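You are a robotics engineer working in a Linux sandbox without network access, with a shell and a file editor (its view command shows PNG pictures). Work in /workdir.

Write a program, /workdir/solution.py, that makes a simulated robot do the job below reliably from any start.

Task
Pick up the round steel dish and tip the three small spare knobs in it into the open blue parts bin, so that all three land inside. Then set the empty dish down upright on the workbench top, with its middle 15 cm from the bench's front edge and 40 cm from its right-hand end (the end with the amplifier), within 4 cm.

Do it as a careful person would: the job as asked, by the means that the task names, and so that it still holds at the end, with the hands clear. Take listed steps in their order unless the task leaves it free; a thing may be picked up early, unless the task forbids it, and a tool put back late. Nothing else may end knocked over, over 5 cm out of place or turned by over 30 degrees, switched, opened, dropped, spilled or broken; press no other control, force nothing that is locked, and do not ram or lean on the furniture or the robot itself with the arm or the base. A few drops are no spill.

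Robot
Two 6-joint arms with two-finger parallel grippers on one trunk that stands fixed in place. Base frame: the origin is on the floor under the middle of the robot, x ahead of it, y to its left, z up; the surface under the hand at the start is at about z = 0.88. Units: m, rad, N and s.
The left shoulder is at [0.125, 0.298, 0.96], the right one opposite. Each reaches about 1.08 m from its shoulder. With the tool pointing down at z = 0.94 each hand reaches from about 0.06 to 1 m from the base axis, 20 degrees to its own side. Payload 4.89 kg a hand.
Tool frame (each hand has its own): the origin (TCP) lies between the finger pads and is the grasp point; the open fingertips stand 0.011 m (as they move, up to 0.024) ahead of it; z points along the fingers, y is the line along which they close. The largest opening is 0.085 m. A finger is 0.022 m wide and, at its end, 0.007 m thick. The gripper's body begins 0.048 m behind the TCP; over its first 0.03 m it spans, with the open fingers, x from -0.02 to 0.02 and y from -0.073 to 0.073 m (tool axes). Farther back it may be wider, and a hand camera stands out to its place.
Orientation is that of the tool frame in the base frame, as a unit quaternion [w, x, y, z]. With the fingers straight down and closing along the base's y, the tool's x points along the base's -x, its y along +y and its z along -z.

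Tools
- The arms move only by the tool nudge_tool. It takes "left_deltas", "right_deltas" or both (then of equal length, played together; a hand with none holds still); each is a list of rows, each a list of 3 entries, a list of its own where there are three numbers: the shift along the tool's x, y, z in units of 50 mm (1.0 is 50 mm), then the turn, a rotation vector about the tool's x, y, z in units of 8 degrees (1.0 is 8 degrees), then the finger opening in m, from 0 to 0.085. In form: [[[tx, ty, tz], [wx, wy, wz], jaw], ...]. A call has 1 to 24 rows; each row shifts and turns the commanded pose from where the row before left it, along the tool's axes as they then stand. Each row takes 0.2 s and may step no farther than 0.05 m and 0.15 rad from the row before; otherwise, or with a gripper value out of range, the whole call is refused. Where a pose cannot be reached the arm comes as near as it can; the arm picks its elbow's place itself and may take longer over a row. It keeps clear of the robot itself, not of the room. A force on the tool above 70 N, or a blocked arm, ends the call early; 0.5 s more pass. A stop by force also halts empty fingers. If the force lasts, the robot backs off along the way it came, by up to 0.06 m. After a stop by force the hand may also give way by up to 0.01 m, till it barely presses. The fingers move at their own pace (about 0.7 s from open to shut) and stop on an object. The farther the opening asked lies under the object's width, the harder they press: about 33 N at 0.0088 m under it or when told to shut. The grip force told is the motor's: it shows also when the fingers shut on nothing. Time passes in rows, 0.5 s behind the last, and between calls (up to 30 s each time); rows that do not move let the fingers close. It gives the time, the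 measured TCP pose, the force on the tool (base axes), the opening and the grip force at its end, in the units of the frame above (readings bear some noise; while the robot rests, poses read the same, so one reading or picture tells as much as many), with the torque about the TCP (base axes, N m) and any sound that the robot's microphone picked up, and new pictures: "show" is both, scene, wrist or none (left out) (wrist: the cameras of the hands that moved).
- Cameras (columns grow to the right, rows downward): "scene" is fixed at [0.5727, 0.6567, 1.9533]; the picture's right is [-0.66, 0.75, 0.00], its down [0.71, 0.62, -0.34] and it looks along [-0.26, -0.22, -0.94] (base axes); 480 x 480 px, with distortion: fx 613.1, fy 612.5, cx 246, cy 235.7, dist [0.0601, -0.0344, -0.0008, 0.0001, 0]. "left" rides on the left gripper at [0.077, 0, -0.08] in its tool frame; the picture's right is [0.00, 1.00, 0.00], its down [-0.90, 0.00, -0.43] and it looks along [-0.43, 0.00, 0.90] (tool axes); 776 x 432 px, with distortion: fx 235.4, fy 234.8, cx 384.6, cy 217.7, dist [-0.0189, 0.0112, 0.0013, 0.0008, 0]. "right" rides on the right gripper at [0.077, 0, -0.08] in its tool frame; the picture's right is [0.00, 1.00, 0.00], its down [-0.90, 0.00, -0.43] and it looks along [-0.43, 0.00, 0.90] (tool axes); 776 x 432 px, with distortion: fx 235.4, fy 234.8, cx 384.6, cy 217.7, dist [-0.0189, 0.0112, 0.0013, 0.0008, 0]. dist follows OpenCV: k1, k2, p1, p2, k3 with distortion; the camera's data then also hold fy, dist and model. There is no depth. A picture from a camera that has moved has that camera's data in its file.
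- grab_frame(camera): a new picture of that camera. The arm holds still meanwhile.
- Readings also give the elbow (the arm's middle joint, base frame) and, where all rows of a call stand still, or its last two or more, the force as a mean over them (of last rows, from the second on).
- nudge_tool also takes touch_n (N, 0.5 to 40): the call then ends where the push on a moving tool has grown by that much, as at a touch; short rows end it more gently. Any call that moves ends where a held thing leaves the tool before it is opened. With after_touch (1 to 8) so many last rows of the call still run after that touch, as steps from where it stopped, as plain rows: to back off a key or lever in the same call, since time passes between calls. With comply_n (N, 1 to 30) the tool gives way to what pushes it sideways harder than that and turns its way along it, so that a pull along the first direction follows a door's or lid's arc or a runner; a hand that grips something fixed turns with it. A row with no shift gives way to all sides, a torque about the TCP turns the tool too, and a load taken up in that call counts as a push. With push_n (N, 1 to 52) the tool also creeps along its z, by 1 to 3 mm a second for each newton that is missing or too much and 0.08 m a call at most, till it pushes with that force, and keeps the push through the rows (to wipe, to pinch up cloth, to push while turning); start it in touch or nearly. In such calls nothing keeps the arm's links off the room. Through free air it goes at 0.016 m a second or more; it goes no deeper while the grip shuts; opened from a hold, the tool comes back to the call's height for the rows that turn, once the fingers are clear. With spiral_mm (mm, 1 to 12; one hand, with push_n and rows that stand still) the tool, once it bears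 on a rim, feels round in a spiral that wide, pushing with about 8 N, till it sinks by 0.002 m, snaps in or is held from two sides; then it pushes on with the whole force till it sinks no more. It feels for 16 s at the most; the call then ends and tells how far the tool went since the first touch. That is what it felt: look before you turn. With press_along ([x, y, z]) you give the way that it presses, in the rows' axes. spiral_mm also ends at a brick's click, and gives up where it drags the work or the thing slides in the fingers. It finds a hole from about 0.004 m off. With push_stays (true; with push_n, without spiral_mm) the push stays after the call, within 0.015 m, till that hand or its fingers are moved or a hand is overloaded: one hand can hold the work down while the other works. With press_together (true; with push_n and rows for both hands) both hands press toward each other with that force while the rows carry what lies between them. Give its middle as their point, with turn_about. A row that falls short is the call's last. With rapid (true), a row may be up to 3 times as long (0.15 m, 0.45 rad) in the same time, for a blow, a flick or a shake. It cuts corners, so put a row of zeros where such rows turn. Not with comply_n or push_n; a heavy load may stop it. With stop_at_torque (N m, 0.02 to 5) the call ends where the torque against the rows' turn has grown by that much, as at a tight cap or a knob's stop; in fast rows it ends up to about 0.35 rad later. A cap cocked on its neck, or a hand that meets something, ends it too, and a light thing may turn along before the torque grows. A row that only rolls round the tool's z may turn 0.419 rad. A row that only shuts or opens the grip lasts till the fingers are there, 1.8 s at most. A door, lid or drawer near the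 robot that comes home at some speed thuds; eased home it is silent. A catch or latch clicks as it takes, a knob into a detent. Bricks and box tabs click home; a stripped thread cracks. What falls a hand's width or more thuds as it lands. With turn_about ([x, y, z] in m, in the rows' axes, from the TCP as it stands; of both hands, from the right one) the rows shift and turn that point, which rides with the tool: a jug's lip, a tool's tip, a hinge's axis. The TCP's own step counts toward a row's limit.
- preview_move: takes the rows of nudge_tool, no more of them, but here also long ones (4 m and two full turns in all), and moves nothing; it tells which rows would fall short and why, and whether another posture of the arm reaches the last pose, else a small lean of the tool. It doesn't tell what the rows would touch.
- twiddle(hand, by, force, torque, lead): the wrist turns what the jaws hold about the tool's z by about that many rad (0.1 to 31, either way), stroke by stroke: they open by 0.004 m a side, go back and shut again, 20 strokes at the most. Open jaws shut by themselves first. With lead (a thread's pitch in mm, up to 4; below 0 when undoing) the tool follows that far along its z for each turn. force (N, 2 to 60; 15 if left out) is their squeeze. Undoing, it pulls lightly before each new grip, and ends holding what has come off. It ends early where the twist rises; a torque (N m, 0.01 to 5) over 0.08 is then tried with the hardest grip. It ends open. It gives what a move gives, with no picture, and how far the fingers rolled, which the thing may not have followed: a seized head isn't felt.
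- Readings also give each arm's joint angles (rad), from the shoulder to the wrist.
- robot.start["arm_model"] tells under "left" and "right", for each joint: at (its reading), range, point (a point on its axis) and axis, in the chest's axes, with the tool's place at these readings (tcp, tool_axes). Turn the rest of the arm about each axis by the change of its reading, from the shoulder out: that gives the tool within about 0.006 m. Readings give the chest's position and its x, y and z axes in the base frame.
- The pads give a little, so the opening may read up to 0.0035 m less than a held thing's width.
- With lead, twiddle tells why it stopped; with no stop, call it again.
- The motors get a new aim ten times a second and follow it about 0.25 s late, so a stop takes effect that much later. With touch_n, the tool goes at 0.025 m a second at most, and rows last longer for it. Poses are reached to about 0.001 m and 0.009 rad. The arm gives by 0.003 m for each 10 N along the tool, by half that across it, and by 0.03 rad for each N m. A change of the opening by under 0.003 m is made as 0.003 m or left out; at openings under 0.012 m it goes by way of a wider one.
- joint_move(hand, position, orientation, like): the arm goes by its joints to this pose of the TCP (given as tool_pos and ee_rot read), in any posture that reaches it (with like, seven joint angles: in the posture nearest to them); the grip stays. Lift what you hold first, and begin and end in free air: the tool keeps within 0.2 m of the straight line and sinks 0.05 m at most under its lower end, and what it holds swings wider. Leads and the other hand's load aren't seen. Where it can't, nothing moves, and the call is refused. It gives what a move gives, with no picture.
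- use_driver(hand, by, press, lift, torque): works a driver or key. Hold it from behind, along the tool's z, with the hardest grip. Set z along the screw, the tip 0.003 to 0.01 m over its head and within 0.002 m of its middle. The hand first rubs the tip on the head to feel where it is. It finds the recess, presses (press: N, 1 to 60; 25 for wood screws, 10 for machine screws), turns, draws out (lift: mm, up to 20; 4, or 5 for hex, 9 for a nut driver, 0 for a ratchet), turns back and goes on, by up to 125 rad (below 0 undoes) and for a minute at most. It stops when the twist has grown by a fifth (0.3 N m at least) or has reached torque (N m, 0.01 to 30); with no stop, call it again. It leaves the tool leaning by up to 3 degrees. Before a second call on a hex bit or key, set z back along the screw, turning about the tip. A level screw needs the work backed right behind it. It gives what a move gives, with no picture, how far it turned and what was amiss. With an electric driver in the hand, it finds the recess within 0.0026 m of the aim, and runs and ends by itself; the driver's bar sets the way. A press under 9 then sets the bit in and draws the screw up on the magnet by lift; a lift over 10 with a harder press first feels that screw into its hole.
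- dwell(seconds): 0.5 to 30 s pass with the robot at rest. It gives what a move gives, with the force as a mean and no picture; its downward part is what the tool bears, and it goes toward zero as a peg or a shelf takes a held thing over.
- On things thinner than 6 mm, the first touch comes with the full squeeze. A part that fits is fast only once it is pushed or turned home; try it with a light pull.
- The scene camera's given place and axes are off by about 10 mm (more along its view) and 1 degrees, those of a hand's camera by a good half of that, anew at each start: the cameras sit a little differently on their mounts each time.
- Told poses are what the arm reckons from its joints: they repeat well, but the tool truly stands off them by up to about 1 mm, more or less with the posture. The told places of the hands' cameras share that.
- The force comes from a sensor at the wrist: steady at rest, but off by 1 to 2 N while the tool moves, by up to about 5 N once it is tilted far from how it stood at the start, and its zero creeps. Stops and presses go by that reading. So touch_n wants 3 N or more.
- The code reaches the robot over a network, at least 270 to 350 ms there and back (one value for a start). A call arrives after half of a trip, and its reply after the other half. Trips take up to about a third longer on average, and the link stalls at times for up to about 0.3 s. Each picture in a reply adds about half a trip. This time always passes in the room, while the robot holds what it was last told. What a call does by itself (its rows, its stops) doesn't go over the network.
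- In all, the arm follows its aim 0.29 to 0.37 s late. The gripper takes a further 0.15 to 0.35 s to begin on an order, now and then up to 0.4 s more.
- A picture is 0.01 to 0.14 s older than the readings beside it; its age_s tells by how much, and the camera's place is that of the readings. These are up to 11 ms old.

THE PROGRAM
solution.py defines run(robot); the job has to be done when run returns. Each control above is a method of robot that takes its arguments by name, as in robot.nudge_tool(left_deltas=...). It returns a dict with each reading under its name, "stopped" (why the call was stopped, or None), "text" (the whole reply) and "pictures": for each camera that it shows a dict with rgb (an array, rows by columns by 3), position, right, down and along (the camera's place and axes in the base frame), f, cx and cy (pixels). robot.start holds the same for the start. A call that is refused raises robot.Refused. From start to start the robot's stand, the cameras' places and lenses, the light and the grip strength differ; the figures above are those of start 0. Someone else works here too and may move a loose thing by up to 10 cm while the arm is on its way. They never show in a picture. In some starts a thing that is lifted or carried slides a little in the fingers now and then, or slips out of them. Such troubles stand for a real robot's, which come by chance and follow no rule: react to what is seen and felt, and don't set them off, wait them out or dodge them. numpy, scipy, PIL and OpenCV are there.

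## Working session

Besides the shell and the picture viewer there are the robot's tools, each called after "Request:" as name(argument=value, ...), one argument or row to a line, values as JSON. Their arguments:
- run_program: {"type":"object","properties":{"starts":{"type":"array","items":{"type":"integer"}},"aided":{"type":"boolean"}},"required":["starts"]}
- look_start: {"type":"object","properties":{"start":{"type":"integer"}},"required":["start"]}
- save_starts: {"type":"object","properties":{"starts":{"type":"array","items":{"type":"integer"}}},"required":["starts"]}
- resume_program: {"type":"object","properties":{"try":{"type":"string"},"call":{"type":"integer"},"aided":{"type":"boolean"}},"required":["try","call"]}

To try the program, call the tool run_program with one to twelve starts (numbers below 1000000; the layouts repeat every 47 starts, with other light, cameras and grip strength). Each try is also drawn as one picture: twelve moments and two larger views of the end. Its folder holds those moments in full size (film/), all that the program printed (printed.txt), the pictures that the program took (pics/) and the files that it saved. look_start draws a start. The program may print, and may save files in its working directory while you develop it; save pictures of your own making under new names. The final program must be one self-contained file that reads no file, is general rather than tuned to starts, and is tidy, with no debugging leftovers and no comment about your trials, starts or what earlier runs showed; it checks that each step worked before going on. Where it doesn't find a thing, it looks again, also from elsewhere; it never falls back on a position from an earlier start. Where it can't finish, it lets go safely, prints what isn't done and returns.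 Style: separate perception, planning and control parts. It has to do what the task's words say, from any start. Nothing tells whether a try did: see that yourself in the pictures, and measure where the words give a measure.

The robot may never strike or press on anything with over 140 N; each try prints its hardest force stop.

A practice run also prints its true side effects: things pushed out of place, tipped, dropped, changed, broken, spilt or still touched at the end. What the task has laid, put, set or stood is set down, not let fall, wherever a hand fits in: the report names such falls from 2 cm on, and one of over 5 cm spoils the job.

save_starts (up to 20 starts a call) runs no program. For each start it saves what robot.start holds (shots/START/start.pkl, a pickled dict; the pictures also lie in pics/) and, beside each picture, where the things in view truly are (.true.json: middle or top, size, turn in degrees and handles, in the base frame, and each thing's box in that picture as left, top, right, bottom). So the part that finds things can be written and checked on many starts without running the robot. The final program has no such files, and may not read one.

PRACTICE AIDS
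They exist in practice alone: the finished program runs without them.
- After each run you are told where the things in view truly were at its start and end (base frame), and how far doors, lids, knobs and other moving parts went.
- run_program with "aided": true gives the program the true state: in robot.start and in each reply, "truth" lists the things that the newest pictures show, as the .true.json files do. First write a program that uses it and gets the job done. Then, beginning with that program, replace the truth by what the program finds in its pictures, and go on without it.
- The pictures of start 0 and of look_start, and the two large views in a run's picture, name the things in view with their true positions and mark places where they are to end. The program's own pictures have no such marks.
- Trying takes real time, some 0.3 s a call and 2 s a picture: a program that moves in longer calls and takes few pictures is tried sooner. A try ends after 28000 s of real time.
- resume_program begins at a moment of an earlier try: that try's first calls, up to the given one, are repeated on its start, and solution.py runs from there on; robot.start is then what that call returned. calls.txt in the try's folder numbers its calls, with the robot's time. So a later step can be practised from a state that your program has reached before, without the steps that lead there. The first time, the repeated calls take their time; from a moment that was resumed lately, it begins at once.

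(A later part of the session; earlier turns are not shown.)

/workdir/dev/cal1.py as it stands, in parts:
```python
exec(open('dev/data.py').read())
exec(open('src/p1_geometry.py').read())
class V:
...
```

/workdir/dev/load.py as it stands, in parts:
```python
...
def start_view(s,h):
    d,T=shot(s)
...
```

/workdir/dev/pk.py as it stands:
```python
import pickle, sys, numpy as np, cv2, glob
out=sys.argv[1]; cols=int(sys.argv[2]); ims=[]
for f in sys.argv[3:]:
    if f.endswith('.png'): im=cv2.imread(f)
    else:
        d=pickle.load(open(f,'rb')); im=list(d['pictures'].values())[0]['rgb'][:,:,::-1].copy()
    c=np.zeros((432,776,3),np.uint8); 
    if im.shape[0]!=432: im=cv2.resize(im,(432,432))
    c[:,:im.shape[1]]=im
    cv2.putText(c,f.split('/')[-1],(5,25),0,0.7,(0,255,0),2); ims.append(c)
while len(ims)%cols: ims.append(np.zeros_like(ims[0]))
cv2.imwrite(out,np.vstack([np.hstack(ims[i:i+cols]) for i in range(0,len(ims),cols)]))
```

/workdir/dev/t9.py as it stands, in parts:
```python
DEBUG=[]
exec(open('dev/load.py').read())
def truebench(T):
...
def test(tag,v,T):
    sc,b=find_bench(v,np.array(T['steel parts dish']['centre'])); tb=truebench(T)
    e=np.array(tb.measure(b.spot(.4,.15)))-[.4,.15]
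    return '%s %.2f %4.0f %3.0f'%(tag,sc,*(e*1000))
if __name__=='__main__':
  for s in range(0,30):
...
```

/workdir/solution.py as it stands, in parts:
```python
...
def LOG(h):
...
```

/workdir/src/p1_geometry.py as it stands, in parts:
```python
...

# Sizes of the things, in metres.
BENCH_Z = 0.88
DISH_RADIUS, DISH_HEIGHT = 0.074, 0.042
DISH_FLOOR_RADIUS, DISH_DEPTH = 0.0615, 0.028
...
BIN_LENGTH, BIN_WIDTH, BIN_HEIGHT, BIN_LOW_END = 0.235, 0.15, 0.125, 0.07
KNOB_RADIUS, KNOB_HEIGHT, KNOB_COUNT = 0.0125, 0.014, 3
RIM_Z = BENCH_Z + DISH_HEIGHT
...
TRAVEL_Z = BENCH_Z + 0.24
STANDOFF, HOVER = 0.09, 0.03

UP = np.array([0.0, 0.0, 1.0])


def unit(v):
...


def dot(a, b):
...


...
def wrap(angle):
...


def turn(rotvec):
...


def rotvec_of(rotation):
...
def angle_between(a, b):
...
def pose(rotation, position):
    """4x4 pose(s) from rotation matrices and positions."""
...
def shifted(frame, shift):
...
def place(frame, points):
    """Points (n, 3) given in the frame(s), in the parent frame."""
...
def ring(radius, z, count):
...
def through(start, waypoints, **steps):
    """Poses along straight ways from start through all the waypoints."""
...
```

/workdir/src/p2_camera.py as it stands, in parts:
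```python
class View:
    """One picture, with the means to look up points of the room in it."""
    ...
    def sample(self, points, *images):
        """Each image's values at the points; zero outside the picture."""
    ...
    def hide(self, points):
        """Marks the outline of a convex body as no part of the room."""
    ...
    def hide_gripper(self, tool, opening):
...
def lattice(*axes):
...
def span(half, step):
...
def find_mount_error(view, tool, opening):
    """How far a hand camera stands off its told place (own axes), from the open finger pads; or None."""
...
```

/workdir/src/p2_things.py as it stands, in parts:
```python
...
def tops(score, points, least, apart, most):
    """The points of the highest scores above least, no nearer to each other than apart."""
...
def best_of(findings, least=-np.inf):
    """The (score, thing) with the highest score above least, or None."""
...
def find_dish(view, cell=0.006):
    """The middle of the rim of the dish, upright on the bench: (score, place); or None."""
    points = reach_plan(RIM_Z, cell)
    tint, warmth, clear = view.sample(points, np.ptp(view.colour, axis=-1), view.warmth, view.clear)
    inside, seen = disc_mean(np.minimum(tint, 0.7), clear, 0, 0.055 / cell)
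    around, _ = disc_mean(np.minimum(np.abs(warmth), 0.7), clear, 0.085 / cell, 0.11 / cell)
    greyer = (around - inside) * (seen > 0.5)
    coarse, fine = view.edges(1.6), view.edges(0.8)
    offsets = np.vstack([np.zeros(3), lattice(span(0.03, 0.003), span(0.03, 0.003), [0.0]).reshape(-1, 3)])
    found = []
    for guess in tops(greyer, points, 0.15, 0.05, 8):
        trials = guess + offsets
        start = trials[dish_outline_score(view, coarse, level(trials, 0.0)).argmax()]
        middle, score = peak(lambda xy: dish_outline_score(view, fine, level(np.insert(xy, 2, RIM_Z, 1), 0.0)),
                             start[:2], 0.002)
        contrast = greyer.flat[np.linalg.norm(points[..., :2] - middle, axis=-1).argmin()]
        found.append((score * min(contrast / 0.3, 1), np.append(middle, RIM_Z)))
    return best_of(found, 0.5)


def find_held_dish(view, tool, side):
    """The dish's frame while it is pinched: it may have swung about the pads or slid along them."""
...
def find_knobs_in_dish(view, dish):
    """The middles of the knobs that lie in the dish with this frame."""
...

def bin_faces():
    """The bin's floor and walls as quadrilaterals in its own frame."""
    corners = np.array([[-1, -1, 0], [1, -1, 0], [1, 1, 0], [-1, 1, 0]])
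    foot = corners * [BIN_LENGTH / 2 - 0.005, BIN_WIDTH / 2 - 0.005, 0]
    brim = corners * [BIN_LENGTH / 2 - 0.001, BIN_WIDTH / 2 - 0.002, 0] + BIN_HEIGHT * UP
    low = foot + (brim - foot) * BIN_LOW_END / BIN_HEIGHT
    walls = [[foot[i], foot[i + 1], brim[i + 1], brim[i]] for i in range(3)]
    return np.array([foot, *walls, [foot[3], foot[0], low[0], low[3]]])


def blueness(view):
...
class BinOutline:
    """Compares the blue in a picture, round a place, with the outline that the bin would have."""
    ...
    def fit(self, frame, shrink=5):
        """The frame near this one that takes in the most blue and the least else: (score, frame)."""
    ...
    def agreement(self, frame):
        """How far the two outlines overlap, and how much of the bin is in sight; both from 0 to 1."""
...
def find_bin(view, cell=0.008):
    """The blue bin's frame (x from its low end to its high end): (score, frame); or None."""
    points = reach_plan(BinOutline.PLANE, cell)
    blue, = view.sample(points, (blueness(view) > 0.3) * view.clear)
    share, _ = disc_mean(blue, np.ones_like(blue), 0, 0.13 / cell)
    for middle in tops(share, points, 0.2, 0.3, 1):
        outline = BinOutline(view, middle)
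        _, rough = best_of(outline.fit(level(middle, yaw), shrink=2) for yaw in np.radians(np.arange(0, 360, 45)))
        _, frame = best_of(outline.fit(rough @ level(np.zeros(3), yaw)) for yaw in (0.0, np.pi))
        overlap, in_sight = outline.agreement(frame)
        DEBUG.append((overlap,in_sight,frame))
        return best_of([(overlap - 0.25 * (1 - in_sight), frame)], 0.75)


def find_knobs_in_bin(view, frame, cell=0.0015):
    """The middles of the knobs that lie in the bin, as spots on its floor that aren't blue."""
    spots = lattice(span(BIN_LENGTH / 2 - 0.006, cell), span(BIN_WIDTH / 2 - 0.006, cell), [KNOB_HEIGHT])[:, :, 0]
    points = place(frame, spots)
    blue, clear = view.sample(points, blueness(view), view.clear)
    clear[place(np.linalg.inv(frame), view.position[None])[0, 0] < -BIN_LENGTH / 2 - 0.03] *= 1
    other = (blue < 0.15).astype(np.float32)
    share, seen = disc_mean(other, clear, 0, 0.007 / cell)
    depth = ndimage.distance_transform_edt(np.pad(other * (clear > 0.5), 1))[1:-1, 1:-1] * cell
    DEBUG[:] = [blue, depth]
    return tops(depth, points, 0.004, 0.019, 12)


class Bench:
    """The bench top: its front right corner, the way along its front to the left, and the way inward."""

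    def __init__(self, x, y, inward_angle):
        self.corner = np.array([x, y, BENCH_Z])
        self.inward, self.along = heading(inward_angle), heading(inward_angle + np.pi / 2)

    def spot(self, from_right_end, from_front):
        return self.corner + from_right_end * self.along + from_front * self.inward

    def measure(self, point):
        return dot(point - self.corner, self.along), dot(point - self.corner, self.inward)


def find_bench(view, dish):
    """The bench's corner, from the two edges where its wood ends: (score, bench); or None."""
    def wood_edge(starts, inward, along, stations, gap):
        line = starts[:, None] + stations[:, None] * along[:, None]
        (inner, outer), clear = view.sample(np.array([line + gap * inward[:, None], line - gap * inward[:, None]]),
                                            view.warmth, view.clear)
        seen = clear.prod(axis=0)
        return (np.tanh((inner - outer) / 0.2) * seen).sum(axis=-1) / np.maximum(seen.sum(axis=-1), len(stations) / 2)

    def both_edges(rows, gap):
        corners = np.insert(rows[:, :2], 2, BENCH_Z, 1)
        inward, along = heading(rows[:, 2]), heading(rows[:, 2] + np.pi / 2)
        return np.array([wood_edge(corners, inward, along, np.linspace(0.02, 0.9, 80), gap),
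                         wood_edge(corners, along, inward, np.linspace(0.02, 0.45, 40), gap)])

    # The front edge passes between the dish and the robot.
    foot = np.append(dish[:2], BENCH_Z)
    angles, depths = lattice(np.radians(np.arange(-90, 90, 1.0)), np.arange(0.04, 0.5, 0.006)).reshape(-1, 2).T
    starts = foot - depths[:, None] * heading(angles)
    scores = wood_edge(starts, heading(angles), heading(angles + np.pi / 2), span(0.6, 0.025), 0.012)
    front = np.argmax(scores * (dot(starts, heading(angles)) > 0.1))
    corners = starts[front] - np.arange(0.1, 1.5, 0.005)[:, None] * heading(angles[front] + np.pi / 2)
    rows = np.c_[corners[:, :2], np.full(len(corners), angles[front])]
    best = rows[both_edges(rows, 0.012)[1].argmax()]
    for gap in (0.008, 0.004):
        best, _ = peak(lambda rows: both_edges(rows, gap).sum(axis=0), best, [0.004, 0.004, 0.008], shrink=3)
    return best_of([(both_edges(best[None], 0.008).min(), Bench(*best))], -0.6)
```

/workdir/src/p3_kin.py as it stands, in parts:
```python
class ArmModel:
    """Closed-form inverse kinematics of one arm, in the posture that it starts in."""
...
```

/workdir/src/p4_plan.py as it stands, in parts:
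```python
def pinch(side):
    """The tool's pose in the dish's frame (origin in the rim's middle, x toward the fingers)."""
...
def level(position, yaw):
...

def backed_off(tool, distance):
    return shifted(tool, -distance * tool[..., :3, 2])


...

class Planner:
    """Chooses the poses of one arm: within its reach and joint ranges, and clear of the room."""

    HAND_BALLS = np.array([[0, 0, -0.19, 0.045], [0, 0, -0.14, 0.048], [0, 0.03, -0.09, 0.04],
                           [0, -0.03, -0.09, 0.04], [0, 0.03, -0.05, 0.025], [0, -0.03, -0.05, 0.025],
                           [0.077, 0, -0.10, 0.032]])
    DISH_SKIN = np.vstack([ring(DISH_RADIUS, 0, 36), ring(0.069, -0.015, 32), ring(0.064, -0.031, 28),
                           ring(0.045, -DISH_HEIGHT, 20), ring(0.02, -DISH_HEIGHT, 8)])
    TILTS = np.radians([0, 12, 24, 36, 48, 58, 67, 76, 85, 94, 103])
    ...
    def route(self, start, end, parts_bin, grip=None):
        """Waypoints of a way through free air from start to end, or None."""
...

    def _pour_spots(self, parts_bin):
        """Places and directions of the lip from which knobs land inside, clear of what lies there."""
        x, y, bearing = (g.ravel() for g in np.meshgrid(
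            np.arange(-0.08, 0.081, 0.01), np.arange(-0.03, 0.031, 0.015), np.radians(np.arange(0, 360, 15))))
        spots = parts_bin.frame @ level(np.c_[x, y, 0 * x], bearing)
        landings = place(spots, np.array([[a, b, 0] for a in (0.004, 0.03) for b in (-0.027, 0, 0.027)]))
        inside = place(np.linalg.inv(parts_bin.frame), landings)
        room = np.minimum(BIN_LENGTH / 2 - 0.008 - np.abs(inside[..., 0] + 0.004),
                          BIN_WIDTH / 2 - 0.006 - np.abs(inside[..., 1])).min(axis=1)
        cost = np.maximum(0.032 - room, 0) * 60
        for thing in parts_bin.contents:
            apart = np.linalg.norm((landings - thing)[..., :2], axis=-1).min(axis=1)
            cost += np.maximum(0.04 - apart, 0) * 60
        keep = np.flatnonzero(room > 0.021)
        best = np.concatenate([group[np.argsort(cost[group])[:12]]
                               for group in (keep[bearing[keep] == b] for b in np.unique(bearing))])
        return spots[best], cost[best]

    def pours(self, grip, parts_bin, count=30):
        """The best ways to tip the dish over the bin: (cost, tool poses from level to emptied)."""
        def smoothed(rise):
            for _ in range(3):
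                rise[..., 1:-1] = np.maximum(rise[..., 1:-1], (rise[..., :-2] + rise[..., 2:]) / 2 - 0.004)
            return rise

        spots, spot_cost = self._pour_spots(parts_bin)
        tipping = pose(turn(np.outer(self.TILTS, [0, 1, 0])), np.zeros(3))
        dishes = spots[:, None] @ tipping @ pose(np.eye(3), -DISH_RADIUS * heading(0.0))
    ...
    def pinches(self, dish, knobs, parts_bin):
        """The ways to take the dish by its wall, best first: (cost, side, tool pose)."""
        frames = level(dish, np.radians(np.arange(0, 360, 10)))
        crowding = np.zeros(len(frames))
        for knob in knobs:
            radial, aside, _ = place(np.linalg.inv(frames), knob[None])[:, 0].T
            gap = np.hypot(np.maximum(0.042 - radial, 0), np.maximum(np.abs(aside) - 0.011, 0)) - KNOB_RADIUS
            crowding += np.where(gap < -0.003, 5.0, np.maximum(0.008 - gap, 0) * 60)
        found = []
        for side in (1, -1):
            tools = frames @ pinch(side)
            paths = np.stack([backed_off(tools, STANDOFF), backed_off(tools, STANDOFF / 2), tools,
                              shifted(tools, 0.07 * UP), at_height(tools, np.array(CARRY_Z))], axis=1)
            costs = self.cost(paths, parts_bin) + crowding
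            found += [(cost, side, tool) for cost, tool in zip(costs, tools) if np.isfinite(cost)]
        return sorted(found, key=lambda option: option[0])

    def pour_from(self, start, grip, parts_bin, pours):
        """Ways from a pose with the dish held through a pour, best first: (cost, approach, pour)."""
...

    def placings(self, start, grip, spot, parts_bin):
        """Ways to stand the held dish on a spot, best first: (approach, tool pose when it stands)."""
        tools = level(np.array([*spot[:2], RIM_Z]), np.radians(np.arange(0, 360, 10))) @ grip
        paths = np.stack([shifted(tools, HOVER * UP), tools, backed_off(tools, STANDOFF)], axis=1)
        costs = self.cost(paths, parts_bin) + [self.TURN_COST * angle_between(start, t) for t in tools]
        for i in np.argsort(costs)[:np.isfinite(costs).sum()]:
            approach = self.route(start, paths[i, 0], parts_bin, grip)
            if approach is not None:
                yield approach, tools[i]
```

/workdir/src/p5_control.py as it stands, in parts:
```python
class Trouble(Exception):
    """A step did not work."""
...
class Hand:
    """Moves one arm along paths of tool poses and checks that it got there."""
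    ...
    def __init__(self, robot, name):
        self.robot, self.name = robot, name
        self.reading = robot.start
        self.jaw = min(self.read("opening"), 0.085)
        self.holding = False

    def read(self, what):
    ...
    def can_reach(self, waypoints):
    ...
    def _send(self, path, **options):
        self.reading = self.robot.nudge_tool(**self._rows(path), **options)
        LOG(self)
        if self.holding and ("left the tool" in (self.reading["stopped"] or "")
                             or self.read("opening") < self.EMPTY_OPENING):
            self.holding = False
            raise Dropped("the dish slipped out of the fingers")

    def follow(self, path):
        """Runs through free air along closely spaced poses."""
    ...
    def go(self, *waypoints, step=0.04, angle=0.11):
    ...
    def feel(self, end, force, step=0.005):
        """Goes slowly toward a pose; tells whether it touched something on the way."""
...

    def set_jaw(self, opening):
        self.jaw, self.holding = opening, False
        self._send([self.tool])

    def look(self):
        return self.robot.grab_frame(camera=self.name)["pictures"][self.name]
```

```bash
cd /workdir; python - <<'EOF'
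s=open('src/p2_things.py').read()
s=s.replace('''        line = starts[:, None] + stations[:, None] * along[:, None]
''','''        from_outside = dot(view.position - starts, inward) < 0
        line = (starts - np.outer(from_outside, BENCH_THICKNESS * UP))[:, None] + stations[:, None] * along[:, None]
''')
s=s.replace('''    return best_of([(both_edges(best[None], 0.008).min(), Bench(*best))], -0.6)''',
'''    bench = Bench(*best)
    distance = np.linalg.norm(view.position - bench.corner)
    return best_of([(both_edges(best[None], 0.008).min() - 0.3 * distance, bench)], 0.45)''')
s=s.replace("        DEBUG.append((overlap,in_sight,frame))\n","")
a=s.index("def find_knobs_in_bin"); b=s.index("class Bench:")
s=s[:a]+'''def check_bin(view, frame):
    """Whether the bin still stands at this frame; None if too little of it would be in sight."""
    outline = BinOutline(view, frame[:3, 3])
    overlap, in_sight = outline.agreement(frame)
    if in_sight < 0.25:
        return None
    fitted = outline.fit(frame, shrink=4)[1]
    shift = np.linalg.norm(place(fitted, BinOutline.FACES) - place(frame, BinOutline.FACES), axis=-1).max()
    DEBUG(f"check_bin overlap {overlap:.2f} {outline.agreement(fitted)[0]:.2f} sight {in_sight:.2f} shift {shift:.3f}")
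    return overlap > 0.8 and (shift < 0.012 or outline.agreement(fitted)[0] < overlap + 0.03)


def find_knobs_in_bin(view, frame, cell=0.0015):
    """The middles of the knobs that lie in the bin: the spots on its floor that aren't blue."""
    spots = lattice(span(BIN_LENGTH / 2 - 0.008, cell), span(BIN_WIDTH / 2 - 0.007, cell), [KNOB_HEIGHT])[:, :, 0]
    points = place(frame, spots)
    blue, clear = view.sample(points, blueness(view), view.clear)
    other = (blue < 0.35 * np.median(blue)) & (clear > 0.5)
    depth = ndimage.distance_transform_edt(np.pad(other, 1))[1:-1, 1:-1] * cell
    return tops(depth, points, 0.004, 0.019, 12)


'''+s[b:]
s=s.replace('''def bin_faces():''','''class Bin:
    """The bin's frame (x from its low end to its high end) and the knobs that lie in it."""

    def __init__(self, frame, contents=()):
        self.frame, self.contents = frame, contents


def bin_faces():''')
open('src/p2_things.py','w').write(s)
s=open('src/p1_geometry.py').read()
s=s.replace("BENCH_Z = 0.88\n","BENCH_Z, BENCH_THICKNESS = 0.88, 0.035\n")
s=s.replace("# Sizes of the things","GOAL_FROM_RIGHT_END, GOAL_FROM_FRONT, GOAL_TOLERANCE = 0.40, 0.15, 0.04\n\n# Sizes of the things")
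s=s.replace("STANDOFF, HOVER = 0.09, 0.03\n","STANDOFF, HOVER = 0.09, 0.03\nOPEN_JAW, PINCH_JAW = 0.085, 0.03\nCAMERA_ON_TOOL = np.array([0.077, 0.0, -0.08])\n")
open('src/p1_geometry.py','w').write(s)

s=open('src/p4_plan.py').read()
s=s.replace('''def backed_off(''','''def pointing_down(position, yaw=0.0):
    return level(position, yaw) @ np.diag([-1.0, 1.0, -1.0, 1.0])


def backed_off(''')
s=s.replace('''    def _pour_spots(''','''    def viewpoints(self, start, target, in_sight, parts_bin, grip=None):
        """Ways to poses from which the hand's camera looks down on a place, best first."""
        yaws = np.radians(np.arange(0, 360, 15))
        if grip is None:
            sideways = unit(np.cross(target - self.model.base, UP))
            leans = turn(np.outer(np.radians([0, 18, 32]), sideways))
            rotations = (leans[:, None] @ pointing_down(np.zeros(3), yaws)[:, :3, :3]).reshape(-1, 3, 3)
        else:
            rotations = (level(np.zeros(3), yaws) @ grip)[:, :3, :3]
        offsets = lattice(span(0.18, 0.06), span(0.18, 0.06), [0.31, 0.38]).reshape(-1, 3)
        eyes = np.append(target[:2], BENCH_Z) + offsets @ [self.bench.along, self.bench.inward, UP]
        tools = pose(rotations, eyes[:, None] - rotations @ CAMERA_ON_TOOL)
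        costs = (self.cost(tools[:, :, None], parts_bin) + 12 * (1 - in_sight(tools))
                 + np.linalg.norm(offsets[:, :2] * [10, 25], axis=1)[:, None]
                 + self.TURN_COST * np.linalg.norm(rotvec_of(start[:3, :3].T @ rotations), axis=1)).ravel()
        tools, used = tools.reshape(-1, 4, 4), []
        for i in np.argsort(costs)[:min(np.isfinite(costs).sum(), 400)]:
            if all(np.linalg.norm(tools[i, :3, 3] - tool[:3, 3]) > 0.08 for tool in used):
                way = self.route(start, tools[i], parts_bin, grip)
                if way is not None:
                    used.append(tools[i])
                    yield way

    def _pour_spots(''')
s=s.replace('''    def placings(''','''    def takings(self, start, dish, knobs, parts_bin, pours=None):
        """Ways to the dish that also suit one of the pours, best first: (approach, side, pinching pose)."""
        options = []
        for cost, side, tool in self.pinches(dish, knobs, parts_bin):
            if pours is not None:
                cost += min((c + self.TURN_COST * angle_between(tool, tools[0]) for c, tools in pours[side]),
                            default=np.inf)
            if np.isfinite(cost):
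                options.append((cost + 0.1 * angle_between(start, tool), side, tool))
        for _, side, tool in sorted(options, key=lambda option: option[0]):
            approach = self.route(start, backed_off(tool, STANDOFF), parts_bin)
            if approach is not None:
                yield approach, side, tool

    def placings(''')
open('src/p4_plan.py','w').write(s)

s=open('src/p5_control.py').read()
s=s.replace("        LOG(self)\n","")
s=s.replace('''        self.jaw = min(self.read("opening"), 0.085)
        self.holding = False
''','''        self.jaw = OPEN_JAW
        self.holding = False
        self.mount_error = self.last_look = None
''')
a=s.index("    def look(self):")
s=s[:a]+'''    def look(self, picture=None):
        picture = picture or self.robot.grab_frame(camera=self.name)["pictures"][self.name]
        opening = min(self.read("opening"), OPEN_JAW)
        if self.mount_error is None and opening > OPEN_JAW - 0.002:
            self.mount_error = find_mount_error(View(picture), self.tool, opening)
        view = View(picture, np.zeros(3) if self.mount_error is None else self.mount_error)
        view.hide_gripper(self.tool, opening)
        self.last_look = view, self.tool
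        return view

    def in_sight(self, points, tools):
        """The share of the points that the camera would see from each tool pose, past what is in its way."""
        view, tool = self.last_look
        return view.sample(place(tool @ np.linalg.inv(tools), points), view.clear)[0].mean(axis=-1)
'''
open('src/p5_control.py','w').write(s)
EOF
cat > src/p6_job.py <<'EOF'


class Job:
    """The steps of the task, each checked before the next, and what is known so far."""

    ATTEMPTS = 6
    PARKING = np.array([0.40, 0.45, 1.30])
    LOOKOUTS = [((0.40, 0.45, 1.32), 0.0), ((0.60, 0.22, 1.32), 0.0), ((0.45, 0.60, 1.32), 0.6)]

    def __init__(self, robot):
        self.robot = robot
        self.hands = {name: Hand(robot, name) for name in ("left", "right")}
        self.hand = self.planner = self.bench = self.bin = self.pours = None
        self.dish, self.knobs = None, []
        self.side = self.grip = None
        self.knobs_before = None
        self.emptied = self.placed = self.counted = False

    # Looking

    def scene(self):
        return View(self.robot.grab_frame(camera="scene")["pictures"]["scene"])

    def views_of_room(self):
        """The first pictures, then new ones from other places high up: (hand cameras', scene camera's)."""
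        pictures = self.robot.start["pictures"]
        yield [hand.look(pictures[name]) for name, hand in self.hands.items()], View(pictures["scene"])
        for position, yaw in self.LOOKOUTS:
            for hand in self.hands.values():
                lookout = pointing_down(np.multiply(position, [1, hand.outward, 1]), yaw * hand.outward)
                if hand.can_reach([lookout]):
                    hand.go(lookout)
            yield [hand.look() for hand in self.hands.values()], self.scene()

    def survey(self):
        """Finds the dish, the bin and the bench's corner, picks the working arm and parks the other."""
        dish = parts_bin = bench = None
        for close, wide in self.views_of_room():
            dish = best_of([dish, *map(find_dish, close)], 0.55) or find_dish(wide)
            parts_bin = best_of([parts_bin, *map(find_bin, close)], 0.85) or find_bin(wide)
            if dish:
                bench = best_of([bench, *(find_bench(view, dish[1]) for view in close)])
            if dish and parts_bin and bench:
                break
        else:
            raise Trouble("the dish, the bin and the bench's corner weren't all found")
        self.dish, self.bin, self.bench = dish[1], Bin(parts_bin[1]), bench[1]
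        self.hand, idle = sorted(self.hands.values(), key=lambda hand: -hand.outward * self.bin.frame[1, 3])
        self.planner = Planner(ArmModel(self.robot.start, self.hand.name), self.bench)
        idle.go(pointing_down(self.PARKING * [1, idle.outward, 1]))

    def look(self):
        """A picture from the working hand. A held dish is measured in it, and masked."""
        view = self.hand.look()
        if self.hand.holding:
            found = find_held_dish(view, self.hand.tool, self.side)
            if found is None:
                raise Trouble("the dish isn't seen in the fingers")
            self.grip = np.linalg.inv(found[1]) @ self.hand.tool
            self.knobs = find_knobs_in_dish(view, found[1])
            view.hide(place(found[1], 1.05 * Planner.DISH_SKIN))
        return view

    def views_of(self, points, count=3):
        """Pictures of a place from above, each from another side."""
        middle = points.mean(axis=0)
        ways = self.planner.viewpoints(self.hand.tool, middle, lambda tools: self.hand.in_sight(points, tools),
                                       self.bin, self.grip if self.hand.holding else None)
        for way in itertools.islice(ways, count):
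            way = self.planner.route(self.hand.tool, way[-1], self.bin, self.grip if self.hand.holding else None)
            if way is not None and self.hand.can_reach(way):
                self.hand.go(*way)
                yield self.look()

    def views_of_bin(self):
        return self.views_of(place(self.bin.frame, 1.1 * BinOutline.FACES.reshape(-1, 3)))

    def locate_bin(self):
        """Measures the bin and its contents from above."""
        for _ in range(3):
            for view in self.views_of_bin():
                found = find_bin(view) or find_bin(self.scene())
                if found is None:
                    continue
                self.bin, self.pours = Bin(found[1], find_knobs_in_bin(view, found[1])), None
                DEBUG(f"bin {found[0]:.2f}", bin=self.bin)
                if found[0] > 0.85 and check_bin(view, found[1]):
                    return view
                break
        raise Trouble("the bin isn't found")

    def locate_dish(self):
        """Finds the standing dish anew, beginning where it was last."""
        for _ in range(2):
            for view in self.views_of(self.dish + ring(0.17, 0, 16)):
                if self.note_dish(view):
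                    return
                found = find_dish(self.scene())
                if found is not None and np.linalg.norm(found[1] - self.dish) > 0.05:
                    self.dish = found[1]
                    break
        raise Trouble("the dish isn't found upright on the bench")

    def note_dish(self, view):
        found = find_dish(view)
        if found is not None:
            self.dish, self.knobs = found[1], find_knobs_in_dish(view, level(found[1], 0.0))
            DEBUG(f"dish {found[0]:.2f} knobs {len(self.knobs)}", dish=self.dish)
        return found is not None

    # Handling

    def first_reachable(self, options, waypoints, what):
        for option in itertools.islice(options, 12):
            if self.hand.can_reach(waypoints(option)):
                return option
        raise Trouble(f"no way is found to {what}")

    def reach_over_dish(self, obstacles):
        """Brings the open fingers in line with the dish's wall; gives the pinching pose."""
        for _ in range(5):
            if self.pours is None and not self.emptied:
                self.pours = {side: self.planner.pours(pinch(side), self.bin) for side in (1, -1)}
            options = self.planner.takings(self.hand.tool, self.dish, [*self.knobs, *obstacles], self.bin,
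                                           None if self.emptied else self.pours)
            approach, self.side, tool = self.first_reachable(options, lambda o: [*o[0], o[2]], "the dish")
            self.hand.jaw = PINCH_JAW
            self.hand.go(*approach)
            view, expected = self.look(), self.dish
            if not self.note_dish(view):
                self.locate_dish()
            elif check_bin(view, self.bin.frame) is False:
                self.locate_bin()
            elif np.linalg.norm(self.dish - expected) < 0.015:
                tool = shifted(tool, self.dish - expected)
                if crowding(tool @ np.linalg.inv(pinch(self.side)), self.knobs) < 2:
                    return tool
        raise Trouble("the fingers can't be brought to the dish")

    def pick_up(self):
        obstacles = []
        for _ in range(4):
            tool = self.reach_over_dish(obstacles)
            self.hand.go(backed_off(tool, 0.04), step=0.025)
            if self.hand.feel(tool, 5):
                obstacles.append(tool[:3, 3] + 0.015 * unit(self.dish - tool[:3, 3]))
            elif self.hand.shut():
                self.grip, self.placed = pinch(self.side), False
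                self.hand.go(shifted(tool, 0.02 * UP), step=0.01)
                self.look()
                DEBUG("held", grip=self.grip)
                return
            self.let_go()
        raise Trouble("the dish can't be gripped")

    def let_go(self):
        self.hand.open(PINCH_JAW)
        self.hand.go(backed_off(self.hand.tool, STANDOFF), step=0.03)

    def reach_over_bin(self):
        """Carries the dish to where the tipping begins; gives the tool's poses through the tipping."""
        pours, planned_grip = self.pours[self.side], pinch(self.side)
        for _ in range(4):
            if pours is None or grip_change(self.grip, planned_grip) > 0.007:
                pours, planned_grip = self.planner.pours(self.grip, self.bin), self.grip
            options = self.planner.pour_from(self.hand.tool, self.grip, self.bin, pours)
            _, approach, tipping = self.first_reachable(options, lambda o: [*o[1], *o[2]], "tip the dish")
            self.hand.go(*approach, step=0.035)
            view = self.look()
            DEBUG("stage", grip=self.grip, pour=(tipping, self.grip, self.bin))
            bin_stands = check_bin(view, self.bin.frame)
            if not bin_stands:
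                self.locate_bin()
                pours = None
            elif grip_change(self.grip, planned_grip) <= 0.007:
                return tipping
        raise Trouble("the dish can't be brought over the bin")

    def tip_out(self):
        for _ in range(3):
            tipping = self.reach_over_bin()
            brink = np.searchsorted(Planner.TILTS, np.radians(60))
            self.hand.follow(through(self.hand.tool, tipping[1:brink], step=0.02, angle=0.11))
            self.hand.follow(through(self.hand.tool, tipping[brink:], step=0.01, angle=0.04))
            self.hand.follow(through(self.hand.tool, tipping[-2::-1], step=0.025, angle=0.11))
            self.look()
            DEBUG(f"poured, knobs {len(self.knobs)}", grip=self.grip, knobs=1)
            if not self.knobs:
                self.emptied = True
                return
        raise Trouble("a knob stays in the dish")

    def set_down(self, spot):
        for _ in range(3):
            options = self.planner.placings(self.hand.tool, self.grip, spot, self.bin)
            approach, standing = self.first_reachable(options, lambda o: [*o[0], o[1]], "stand the dish")
            planned_grip = self.grip
            self.hand.go(*approach, step=0.035)
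            self.look()
            if grip_change(self.grip, planned_grip) < 0.007:
                break
        if not self.hand.feel(shifted(standing, -0.012 * UP), 4) or self.hand.tool[2, 3] > standing[2, 3] + 0.012:
            raise Trouble("the dish doesn't meet the bench top where it should")
        self.dish = np.append(spot[:2], RIM_Z)
        self.let_go()
        if not self.note_dish(self.look()):
            self.locate_dish()

    def dish_at_goal(self):
        miss = np.subtract(self.bench.measure(self.dish), (GOAL_FROM_RIGHT_END, GOAL_FROM_FRONT))
        return np.linalg.norm(miss) < GOAL_TOLERANCE / 3

    def recover_dropped_dish(self):
        self.dish = np.append((self.hand.tool @ np.linalg.inv(self.grip))[:2, 3], RIM_Z)
        self.hand.open(OPEN_JAW)
        self.hand.go(shifted(self.hand.tool, 0.05 * UP))
        self.look()
        self.locate_dish()

    def count_knobs(self):
        self.hand.jaw = OPEN_JAW
        for view in self.views_of_bin():
            found = find_bin(view)
            if found is not None:
                knobs = find_knobs_in_bin(view, found[1])
                DEBUG(f"count {len(knobs)} before {self.knobs_before}", knobs=1)
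                if len(knobs) >= self.knobs_before + KNOB_COUNT:
                    self.counted = True
                    return
        raise Trouble("not all three knobs are seen in the bin")

    def carry_out(self):
        self.survey()
        self.note_dish(self.locate_bin())
        self.knobs_before = len(self.bin.contents)
        for _ in range(self.ATTEMPTS):
            try:
                self.pick_up()
                if not self.emptied:
                    self.tip_out()
                self.set_down(self.bench.spot(GOAL_FROM_RIGHT_END, GOAL_FROM_FRONT))
            except Dropped as drop:
                print(drop)
                self.recover_dropped_dish()
            self.placed = self.emptied and self.dish_at_goal()
            if self.placed:
                return self.count_knobs()
        raise Trouble("the attempts are used up")


def run(robot):
    job = Job(robot)
    try:
        job.carry_out()
        print("Done: the three knobs are in the bin and the empty dish stands at its place.")
    except Trouble as trouble:
        print("Not done:", trouble)
EOF
python - <<'EOF'
s=open('/workdir/src/p5_control.py').read()
a=s.index("    def set_jaw("); b=s.index("    def look(")
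s=s[:a]+'''    def open(self, opening):
        self.jaw, self.holding = opening, False
        self._send([self.tool])

    def shut(self):
        """Shuts the fingers; tells whether something is between them."""
        self.jaw = 0.0
        self._send([self.tool])
        self.holding = self.read("opening") > self.EMPTY_OPENING
        return self.holding

'''+s[b:]
s=s.replace("        self.reading = robot.start\n","        self.outward = 1 if name == \"left\" else -1\n        self.reading = robot.start\n")
open('/workdir/src/p5_control.py','w').write(s)
s=open('/workdir/src/p4_plan.py').read()
a=s.index("        crowding = np.zeros(len(frames))"); b=s.index("        found = []\n        for side in (1, -1):")
s=s[:a]+s[b:]
s=s.replace("costs = self.cost(paths, parts_bin) + crowding\n","costs = self.cost(paths, parts_bin) + crowding(frames, knobs)\n")
s=s.replace('''class Planner:''','''def grip_change(grip, other):
    """How far the dish's rim has moved in the hand from one grip to the other."""
    rim = ring(DISH_RADIUS, 0, 12)
    radial, aside, up = place(grip @ np.linalg.inv(other), rim).T
    return np.hypot(np.hypot(radial, aside) - DISH_RADIUS, up).max()


def crowding(dishes, knobs):
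    """How much the knobs are in the way of the inner finger, for dish frames with x toward the fingers."""
    cost = np.zeros(dishes.shape[:-2])
    for knob in knobs:
        radial, aside, _ = place(np.linalg.inv(dishes), knob[None])[..., 0, :].T
        gap = np.hypot(np.maximum(0.042 - radial, 0), np.maximum(np.abs(aside) - 0.011, 0)) - KNOB_RADIUS
        cost += np.where(gap < -0.003, 5.0, np.maximum(0.008 - gap, 0) * 60)
    return cost


class Planner:''')
open('/workdir/src/p4_plan.py','w').write(s)
EOF
cat > dev/wrap.py <<'EOF'


import pickle, traceback
np.set_printoptions(precision=3, suppress=True, linewidth=200)
TR = {}; ST = dict(t=0, n=0, tool=None, opening=0.085, T0=None); LOGF = open('log.txt', 'w')
def DEBUG(text, **k):
    out = ['t%.0f' % ST['t'], text]
    if 'bin' in k and 'knob bin' in TR:
        b = TR['knob bin']; F = k['bin'].frame
        out += ['err', ((F[:2, 3] - b['centre'][:2]) * 1000).round(), '%.0f' % np.degrees(wrap(np.arctan2(F[1, 0], F[0, 0]) - np.radians(b['yaw'] + 90))), (place(np.linalg.inv(F), np.reshape(k['bin'].contents, (-1, 3)))[:, :2] * 1000).round().tolist()]
    if 'dish' in k and TR: out += ['err', ((k['dish'][:2] - TR['steel parts dish']['centre'][:2]) * 1000).round()]
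    if 'grip' in k:
        G = k['grip']; N = min((pinch(s) for s in (1, -1)), key=lambda n: angle_between(n, G)); D = np.linalg.inv(N) @ G
        out += ['slip', np.degrees(rotvec_of(D[:3, :3])).round(), (D[:3, 3] * 1000).round()]
    if 'pour' in k:
        tools, G, pb = k['pour']; D = np.linalg.inv(pb.frame) @ tools @ np.linalg.inv(G); n = D[-1, :3, 2]; ld = -unit(UP - n * n[2]); l = np.linalg.inv(D[-1, :3, :3]) @ ld
        out += ['lip', ((D[8, :3, 3] + 0.074 * D[8, :3, :3] @ l) * 1000).round(), 'psi %.0f phi %.0f' % (np.degrees(np.arctan2(n[1], n[0])), np.degrees(np.arctan2(l[1], l[0])))]
    if 'knobs' in k and 'knob bin' in TR:
        b = TR['knob bin']; Fi = np.linalg.inv(level(np.array([*b['centre'][:2], 0.88]), np.radians(b['yaw'] + 90)))
        for n in ('white', 'black', 'cream', 'brown', 'gold'):
            t = TR.get(n + ' spare knob')
            if t: out += [n[:2], (place(Fi, np.array([t['centre']]))[0] * 1000).round().astype(int).tolist(), t['tilt'], t['yaw']]
    print(*out, file=LOGF, flush=True)
class Proxy:
    def __init__(s, r): s.r = r; s.start = r.start; s.Refused = r.Refused; s.note(r.start); pickle.dump(r.start, open('start.pkl', 'wb'))
    def note(s, x):
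        ST['t'] = x.get('time_s', ST['t'])
        for t in x.get('truth', []) or []:
            o = TR.get(t['name']); TR[t['name']] = t
            if o and t['name'] == 'knob bin' and np.abs(np.subtract(o['centre'], t['centre'])).max() > 0.002: DEBUG(f"TRUE bin moved {o['centre']} {o['yaw']} -> {t['centre']} {t['yaw']}")
    def __getattr__(s, name):
        def call(**k):
            x = getattr(s.r, name)(**k); s.note(x)
            if 'left_tool_pos' in x: ST['last'] = x
            if name == 'grab_frame':
                y = dict(x); y['TR'] = dict(TR); y['reading'] = {a: b for a, b in ST.get('last', s.start).items() if a not in ('pictures',)}
                pickle.dump(y, open('%02d.pkl' % ST['n'], 'wb')); ST['n'] += 1
            if name == 'preview_move' and 'fall short' in x['text']: DEBUG('preview: ' + x['text'][:200])
            if name == 'nudge_tool':
                h = [l for l in x['text'].split('\n') if 'heard' in l]
                if x['stopped'] or h: DEBUG(f"stopped {str(x['stopped'])[:90]} {' '.join(h)[:70]} at {np.array(x['left_tool_pos'])} open {x['left_opening']}")
            return x
        return call
_run = run
def run(robot):
    try: _run(Proxy(robot))
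    except Exception: print(traceback.format_exc()[-900:])
EOF
cat > dev/build.sh <<'EOF'
#!/bin/bash
cd /workdir
cat src/p1_geometry.py src/p2_camera.py src/p2_things.py src/p3_kin.py src/p4_plan.py src/p5_control.py src/p6_job.py dev/wrap.py > solution.py
python -m py_compile solution.py && wc -l solution.py
EOF
chmod +x dev/build.sh; dev/build.sh; sed -i "s/^DEBUG=\[\]/DEBUG=lambda *a,**k:None/" dev/t9.py; python - <<'EOF'
exec(open('/workdir/dev/t9.py').read().split("if __name__")[0].replace("sc,b=find_bench(v,np.array(T['steel parts dish']['centre']));","sc,b=find_bench(v,np.array(T['steel parts dish']['centre'])) or (0,truebench(T));"))
for s in range(0,30):
    print('%2d'%s,' | '.join(test(h[0],*start_view(s,h)) for h in ('left','right')),end='\n' if s%3==2 else '   ||  ')
EOF
```

```text
1164 solution.py
 0 l 0.67    4 -11 | r 0.74  -13 -13   ||   1 l 0.73   -6  -6 | r 0.77   -9  -9   ||   2 l 0.65   -6 -11 | r 0.68  -19 -11
 3 l 0.74   -5 -12 | r 0.75  -16 -10   ||   4 l 0.74  -19  -5 | r 0.80  -11  -8   ||   5 l 0.71    0  -9 | r 0.73  -19 -19
 6 l 0.74   -6  -7 | r 0.79  -17 -10   ||   7 l 0.00    0   0 | r 0.78  -16  -8   ||   8 l 0.69    7 -14 | r 0.74  -11 -16
 9 l 0.74   -5  -9 | r 0.76  -10  -8   ||  10 l 0.72  -13  -8 | r 0.76  -11 -17   ||  11 l 0.75  -11  -1 | r 0.81  -15 -11
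12 l 0.75  -15  -6 | r 0.77  -13 -10   ||  13 l 0.69   -5 -13 | r 0.74  -19 -12   ||  14 l 0.74  -14  -2 | r 0.77   -7  -8
15 l 0.72   -5  -4 | r 0.76  -14 -18   ||  16 l 0.76   -4 -12 | r 0.80  -14 -15   ||  17 l 0.76  -25  -6 | r 0.82  -10  -1
18 l 0.74  -19  -9 | r 0.76  -16 -10   ||  19 l 0.72  -10  -7 | r 0.78  -11  -1   ||  20 l 0.71  -11  -7 | r 0.72  -17  -9
21 l 0.72  -15  -8 | r 0.77  -17  -5   ||  22 l 0.74  -10  -8 | r 0.79  -17 -12   ||  23 l 0.72  -10  -5 | r 0.77   -9 -10
24 l 0.00    0   0 | r 0.80   -5  -7   ||  25 l 0.77  -13  -8 | r 0.77  -14 -12   ||  26 l 0.72  -10 -15 | r 0.77  -18 -16
27 l 0.74  -11 -12 | r 0.76   -9 -15   ||  28 l 0.59   -9  -6 | r 0.77  -18 -13   ||  29 l 0.73  -15 -15 | r 0.68  -15 -15
```

Request:
run_program(
  starts=[5,6,7],
  aided=true,
)

```text
start 5: the program ran to its end; ended at 78 s after 36 calls; force stops 0; side effects: none; picture: runs/008_start5/film.png
truly, at the start (base frame, m): steel parts dish middle [0.44, 0.45, 0.901], turned -90.0 degrees; knob bin middle [0.45, 0.7, 0.942], turned 0.0 degrees; white spare knob middle [0.44, 0.475, 0.901], turned -90.0 degrees; black spare knob middle [0.46, 0.43, 0.901], turned -90.0 degrees; cream spare knob middle [0.42, 0.43, 0.901], turned -90.0 degrees; workbench top top [0.735, 0.56, 0.88], turned -90.0 degrees
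truly, at the end (base frame, m): steel parts dish middle [0.427, 0.217, 0.901], turned -80.0 degrees; knob bin middle [0.45, 0.7, 0.942], turned 0.0 degrees; white spare knob middle [0.412, 0.625, 0.895], turned -141.0 degrees; black spare knob middle [0.479, 0.597, 0.895], turned 170.0 degrees; cream spare knob middle [0.435, 0.745, 0.897], turned -154.0 degrees; workbench top top [0.735, 0.56, 0.88], turned -90.0 degrees; brown spare knob middle [0.45, 0.676, 0.891], turned -92.0 degrees; gold spare knob middle [0.454, 0.754, 0.891], turned -91.0 degrees; blue plectrum middle [0.61, 0.809, 0.881], turned 10.0 degrees; red plectrum middle [0.614, 0.845, 0.881], turned -60.0 degrees; wire offcut middle [0.682, 0.79, 0.882], turned -50.0 degrees; green nine-volt battery middle [0.691, 0.578, 0.888], turned -75.0 degrees; desoldering wick middle [0.642, 0.914, 0.884], turned -20.0 degrees
truly, parts that move: battery test key slides from 0 (shut) to 2 (open) mm: -0 at the start, -0 to -0 on the way, -0 at the end
Done: the three knobs are in the bin and the empty dish stands at its place.

start 6: the program ran to its end; ended at 105 s after 58 calls; force stops 0; side effects: none; picture: runs/008_start6/film.png
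truly, at the start (base frame, m): steel parts dish middle [0.771, 0.007, 0.901], turned -135.0 degrees; knob bin middle [0.955, 0.177, 0.942], turned -45.0 degrees; white spare knob middle [0.788, 0.025, 0.901], turned -135.0 degrees; black spare knob middle [0.771, -0.021, 0.901], turned -135.0 degrees; cream spare knob middle [0.742, 0.007, 0.901], turned -135.0 degrees; workbench top top [1.057, -0.124, 0.88], turned -135.0 degrees
truly, at the end (base frame, m): steel parts dish middle [0.612, -0.157, 0.901], turned -127.0 degrees; knob bin middle [0.955, 0.177, 0.942], turned -45.0 degrees; white spare knob middle [0.942, 0.183, 0.891], turned -150.0 degrees; black spare knob middle [0.989, 0.133, 0.891], turned -49.0 degrees; cream spare knob middle [0.864, 0.148, 0.891], turned 177.0 degrees; workbench top top [1.057, -0.124, 0.88], turned -135.0 degrees; brown spare knob middle [0.933, 0.153, 0.891], turned -134.0 degrees; gold spare knob middle [0.99, 0.212, 0.891], turned -135.0 degrees; blue plectrum middle [1.145, 0.141, 0.881], turned -35.0 degrees; green nine-volt battery middle [1.039, -0.079, 0.888], turned -120.0 degrees; red plectrum middle [1.173, 0.164, 0.881], turned -105.0 degrees; wire offcut middle [1.182, 0.077, 0.882], turned -95.0 degrees
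truly, parts that move: battery test key slides from 0 (shut) to 2 (open) mm: -0 at the start, -0 to -0 on the way, -0 at the end; second bench drawer slides from 0 (shut) to 360 (open) mm: 0 at the start, 0 to 0 on the way, 0 at the end
the dish slipped out of the fingers
Done: the three knobs are in the bin and the empty dish stands at its place.

start 7: the program ran to its end; ended at 70 s after 30 calls; force stops 0; side effects: none; picture: runs/008_start7/film.png
truly, at the start (base frame, m): steel parts dish middle [0.735, 0.042, 0.901], turned -135.0 degrees; knob bin middle [0.919, 0.212, 0.942], turned -45.0 degrees; white spare knob middle [0.753, 0.06, 0.901], turned -135.0 degrees; black spare knob middle [0.735, 0.014, 0.901], turned -135.0 degrees; cream spare knob middle [0.707, 0.042, 0.901], turned -135.0 degrees; workbench top top [1.022, -0.088, 0.88], turned -135.0 degrees
truly, at the end (base frame, m): steel parts dish middle [0.577, -0.118, 0.901], turned -134.0 degrees; knob bin middle [0.919, 0.212, 0.942], turned -45.0 degrees; white spare knob middle [0.86, 0.2, 0.891], turned 31.0 degrees; black spare knob middle [0.896, 0.22, 0.891], turned -63.0 degrees; cream spare knob middle [0.849, 0.156, 0.891], turned -26.0 degrees; workbench top top [1.022, -0.088, 0.88], turned -135.0 degrees; gold spare knob middle [0.955, 0.247, 0.891], turned -135.0 degrees; brown spare knob middle [0.898, 0.191, 0.891], turned -135.0 degrees; blue plectrum middle [1.109, 0.176, 0.881], turned -35.0 degrees; red plectrum middle [1.138, 0.199, 0.881], turned -105.0 degrees; wire offcut middle [1.147, 0.112, 0.882], turned -95.0 degrees; desoldering wick middle [1.206, 0.228, 0.884], turned -65.0 degrees; green nine-volt battery middle [1.003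, -0.044, 0.888], turned -120.0 degrees; red hookup wire middle [1.282, 0.327, 0.908], turned -135.0 degrees; battery tester middle [1.153, -0.035, 0.893], turned -135.0 degrees
truly, parts that move: battery test key slides from 0 (shut) to 2 (open) mm: -0 at the start, -0 to -0 on the way, -0 at the end; second bench drawer slides from 0 (shut) to 360 (open) mm: 0 at the start, 0 to 0 on the way, 0 at the end
Done: the three knobs are in the bin and the empty dish stands at its place.
```

```bash
cd /workdir; for s in 5 6 7; do echo == $s; cat runs/008_start$s/log.txt; done; python dev/pk.py dev/a.png 2 runs/008_start5/00.pkl runs/008_start5/06.pkl runs/008_start6/00.pkl $(ls runs/008_start6/[0-9]*.pkl | tail -1) runs/008_start7/00.pkl $(ls runs/008_start7/[0-9]*.pkl | tail -1); ls runs/008_start5
```

```text
== 5
t10 bin 0.97 err [2. 0.] 0 [[52.0, 0.0], [-27.0, 0.0]]
t10 check_bin overlap 0.96 0.96 sight 1.00 shift 0.000
t10 dish 0.73 knobs 3 err [2. 5.]
t19 dish 0.71 knobs 3 err [-1. -0.]
t19 check_bin overlap 0.95 0.95 sight 0.92 shift 0.007
t27 held slip [1. 0. 0.] [-0.  0. -8.]
t32 stage slip [1. 1. 1.] [-0.  0. -8.] lip [-80.   0. 109.] psi 0 phi 180
t32 check_bin overlap 0.93 0.97 sight 0.35 shift 0.004
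t42 stopped None heard: thud at [0.451 0.659 1.132] open 0.0052
t47 poured, knobs 0 slip [1. 3. 4.] [ -1.   0. -14.] wh [-75, 38, 15] 99 -141.0 bl [-103, -29, 15] 99 170.0 cr [45, 15, 17] 41 -154.0 br [-24, 0, 11] 0 -92.0 go [54, -4, 11] 0 -91.0
t59 stopped stopped in row 9 (left hand): the force on the tool changed by as much as was asked; the c  at [0.432 0.144 0.933] open 0.0039
t62 dish 0.75 knobs 0 err [-1.  0.]
t67 count 4 before 2 wh [-75, 38, 15] 99 -141.0 bl [-103, -29, 15] 99 170.0 cr [45, 15, 17] 41 -154.0 br [-24, 0, 11] 0 -92.0 go [54, -4, 11] 0 -91.0
t77 count 5 before 2 wh [-75, 38, 15] 99 -141.0 bl [-103, -29, 15] 99 170.0 cr [45, 15, 17] 41 -154.0 br [-24, 0, 11] 0 -92.0 go [54, -4, 11] 0 -91.0
== 6
t10 bin 0.95 err [-1.  4.] 0 [[49.0, 0.0], [-30.0, 0.0]]
t10 check_bin overlap 0.95 0.95 sight 0.94 shift 0.002
t18 dish 0.77 knobs 3 err [1. 2.]
t27 held slip [-0. -0.  3.] [ 0.  0. -4.]
t32 stage slip [-0. -1.  4.] [ 0. -0. -7.] lip [-48.  -3. 119.] psi 164 phi 86
t36 bin 0.86 err [5. 6.] -180 [[-45.0, 0.0], [36.0, 0.0]]
t36 check_bin overlap 0.95 0.96 sight 0.59 shift 0.003
t42 stage slip [ 0. -2.  5.] [  0.   0. -12.] lip [-11.   0. 120.] psi -15 phi 90
t42 check_bin overlap 0.86 0.92 sight 0.41 shift 0.012
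t51 stopped None heard: thud, thud, thud at [0.906 0.243 1.121] open 0.0026
t57 poured, knobs 0 slip [ 1. -2.  5.] [  0.   0. -12.] wh [-5, 13, 11] 0 -150.0 bl [-7, -55, 11] 180 -49.0 cr [-85, 44, 11] 180 177.0 br [-33, -1, 11] 0 -134.0 go [49, 0, 11] 0 -135.0
t64 stopped stopped in row 8 (left hand): the held thing left the tool; the commanded pose is now the   at [ 0.574 -0.087  1.078] open 0.0
t72 dish 0.75 knobs 1 err [1. 3.]
t75 dish 0.64 knobs 0 err [-1.  4.]
t75 check_bin overlap 0.82 0.94 sight 0.93 shift 0.211
t84 held slip [0. 0. 1.] [ 0. -0.  1.]
t90 stopped stopped in row 9 (left hand): the force on the tool changed by as much as was asked; the c  at [ 0.541 -0.166  0.92 ] open 0.005
t93 dish 0.61 knobs 0 err [0. 4.]
t99 count 4 before 2 wh [-5, 13, 11] 0 -150.0 bl [-7, -55, 11] 180 -49.0 cr [-85, 44, 11] 180 177.0 br [-33, -1, 11] 0 -134.0 go [49, 0, 11] 0 -135.0
t102 count 4 before 2 wh [-5, 13, 11] 0 -150.0 bl [-7, -55, 11] 180 -49.0 cr [-85, 44, 11] 180 177.0 br [-33, -1, 11] 0 -134.0 go [49, 0, 11] 0 -135.0
t105 count 5 before 2 wh [-5, 13, 11] 0 -150.0 bl [-7, -55, 11] 180 -49.0 cr [-85, 44, 11] 180 177.0 br [-33, -1, 11] 0 -134.0 go [49, 0, 11] 0 -135.0
== 7
t10 bin 0.95 err [1. 4.] -0 [[51.0, 0.0], [-28.0, 2.0]]
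t10 check_bin overlap 0.96 0.96 sight 0.95 shift 0.002
t18 dish 0.70 knobs 3 err [1. 1.]
t27 held slip [-0.  1.  1.] [-0. -0. -0.]
t33 stage slip [-0.  1.  0.] [-0. -0. -0.] lip [-49.  -0. 115.] psi 165 phi 89
t33 check_bin overlap 0.94 0.96 sight 0.42 shift 0.006
t42 stopped None heard: thud, thud at [0.837 0.236 1.11 ] open 0.0051
t48 poured, knobs 0 slip [-0.  0.  0.] [-0. -0. -0.] wh [-50, 33, 11] 180 31.0 bl [-11, 22, 11] 180 -63.0 cr [-89, 10, 11] 180 -26.0 br [-30, 0, 11] 0 -135.0 go [50, -1, 11] 0 -135.0
t60 stopped stopped in row 8 (left hand): the force on the tool changed by as much as was asked; the c  at [ 0.541 -0.056  0.922] open 0.0051
t64 dish 0.64 knobs 0 err [1. 0.]
t69 count 5 before 2 wh [-50, 33, 11] 180 31.0 bl [-11, 22, 11] 180 -63.0 cr [-89, 10, 11] 180 -26.0 br [-30, 0, 11] 0 -135.0 go [50, -1, 11] 0 -135.0
00.pkl
01.pkl
02.pkl
03.pkl
04.pkl
05.pkl
06.pkl
07.pkl
08.pkl
09.pkl
calls.txt
film
film.png
log.txt
pics
printed.txt
solution.py
start.pkl
```

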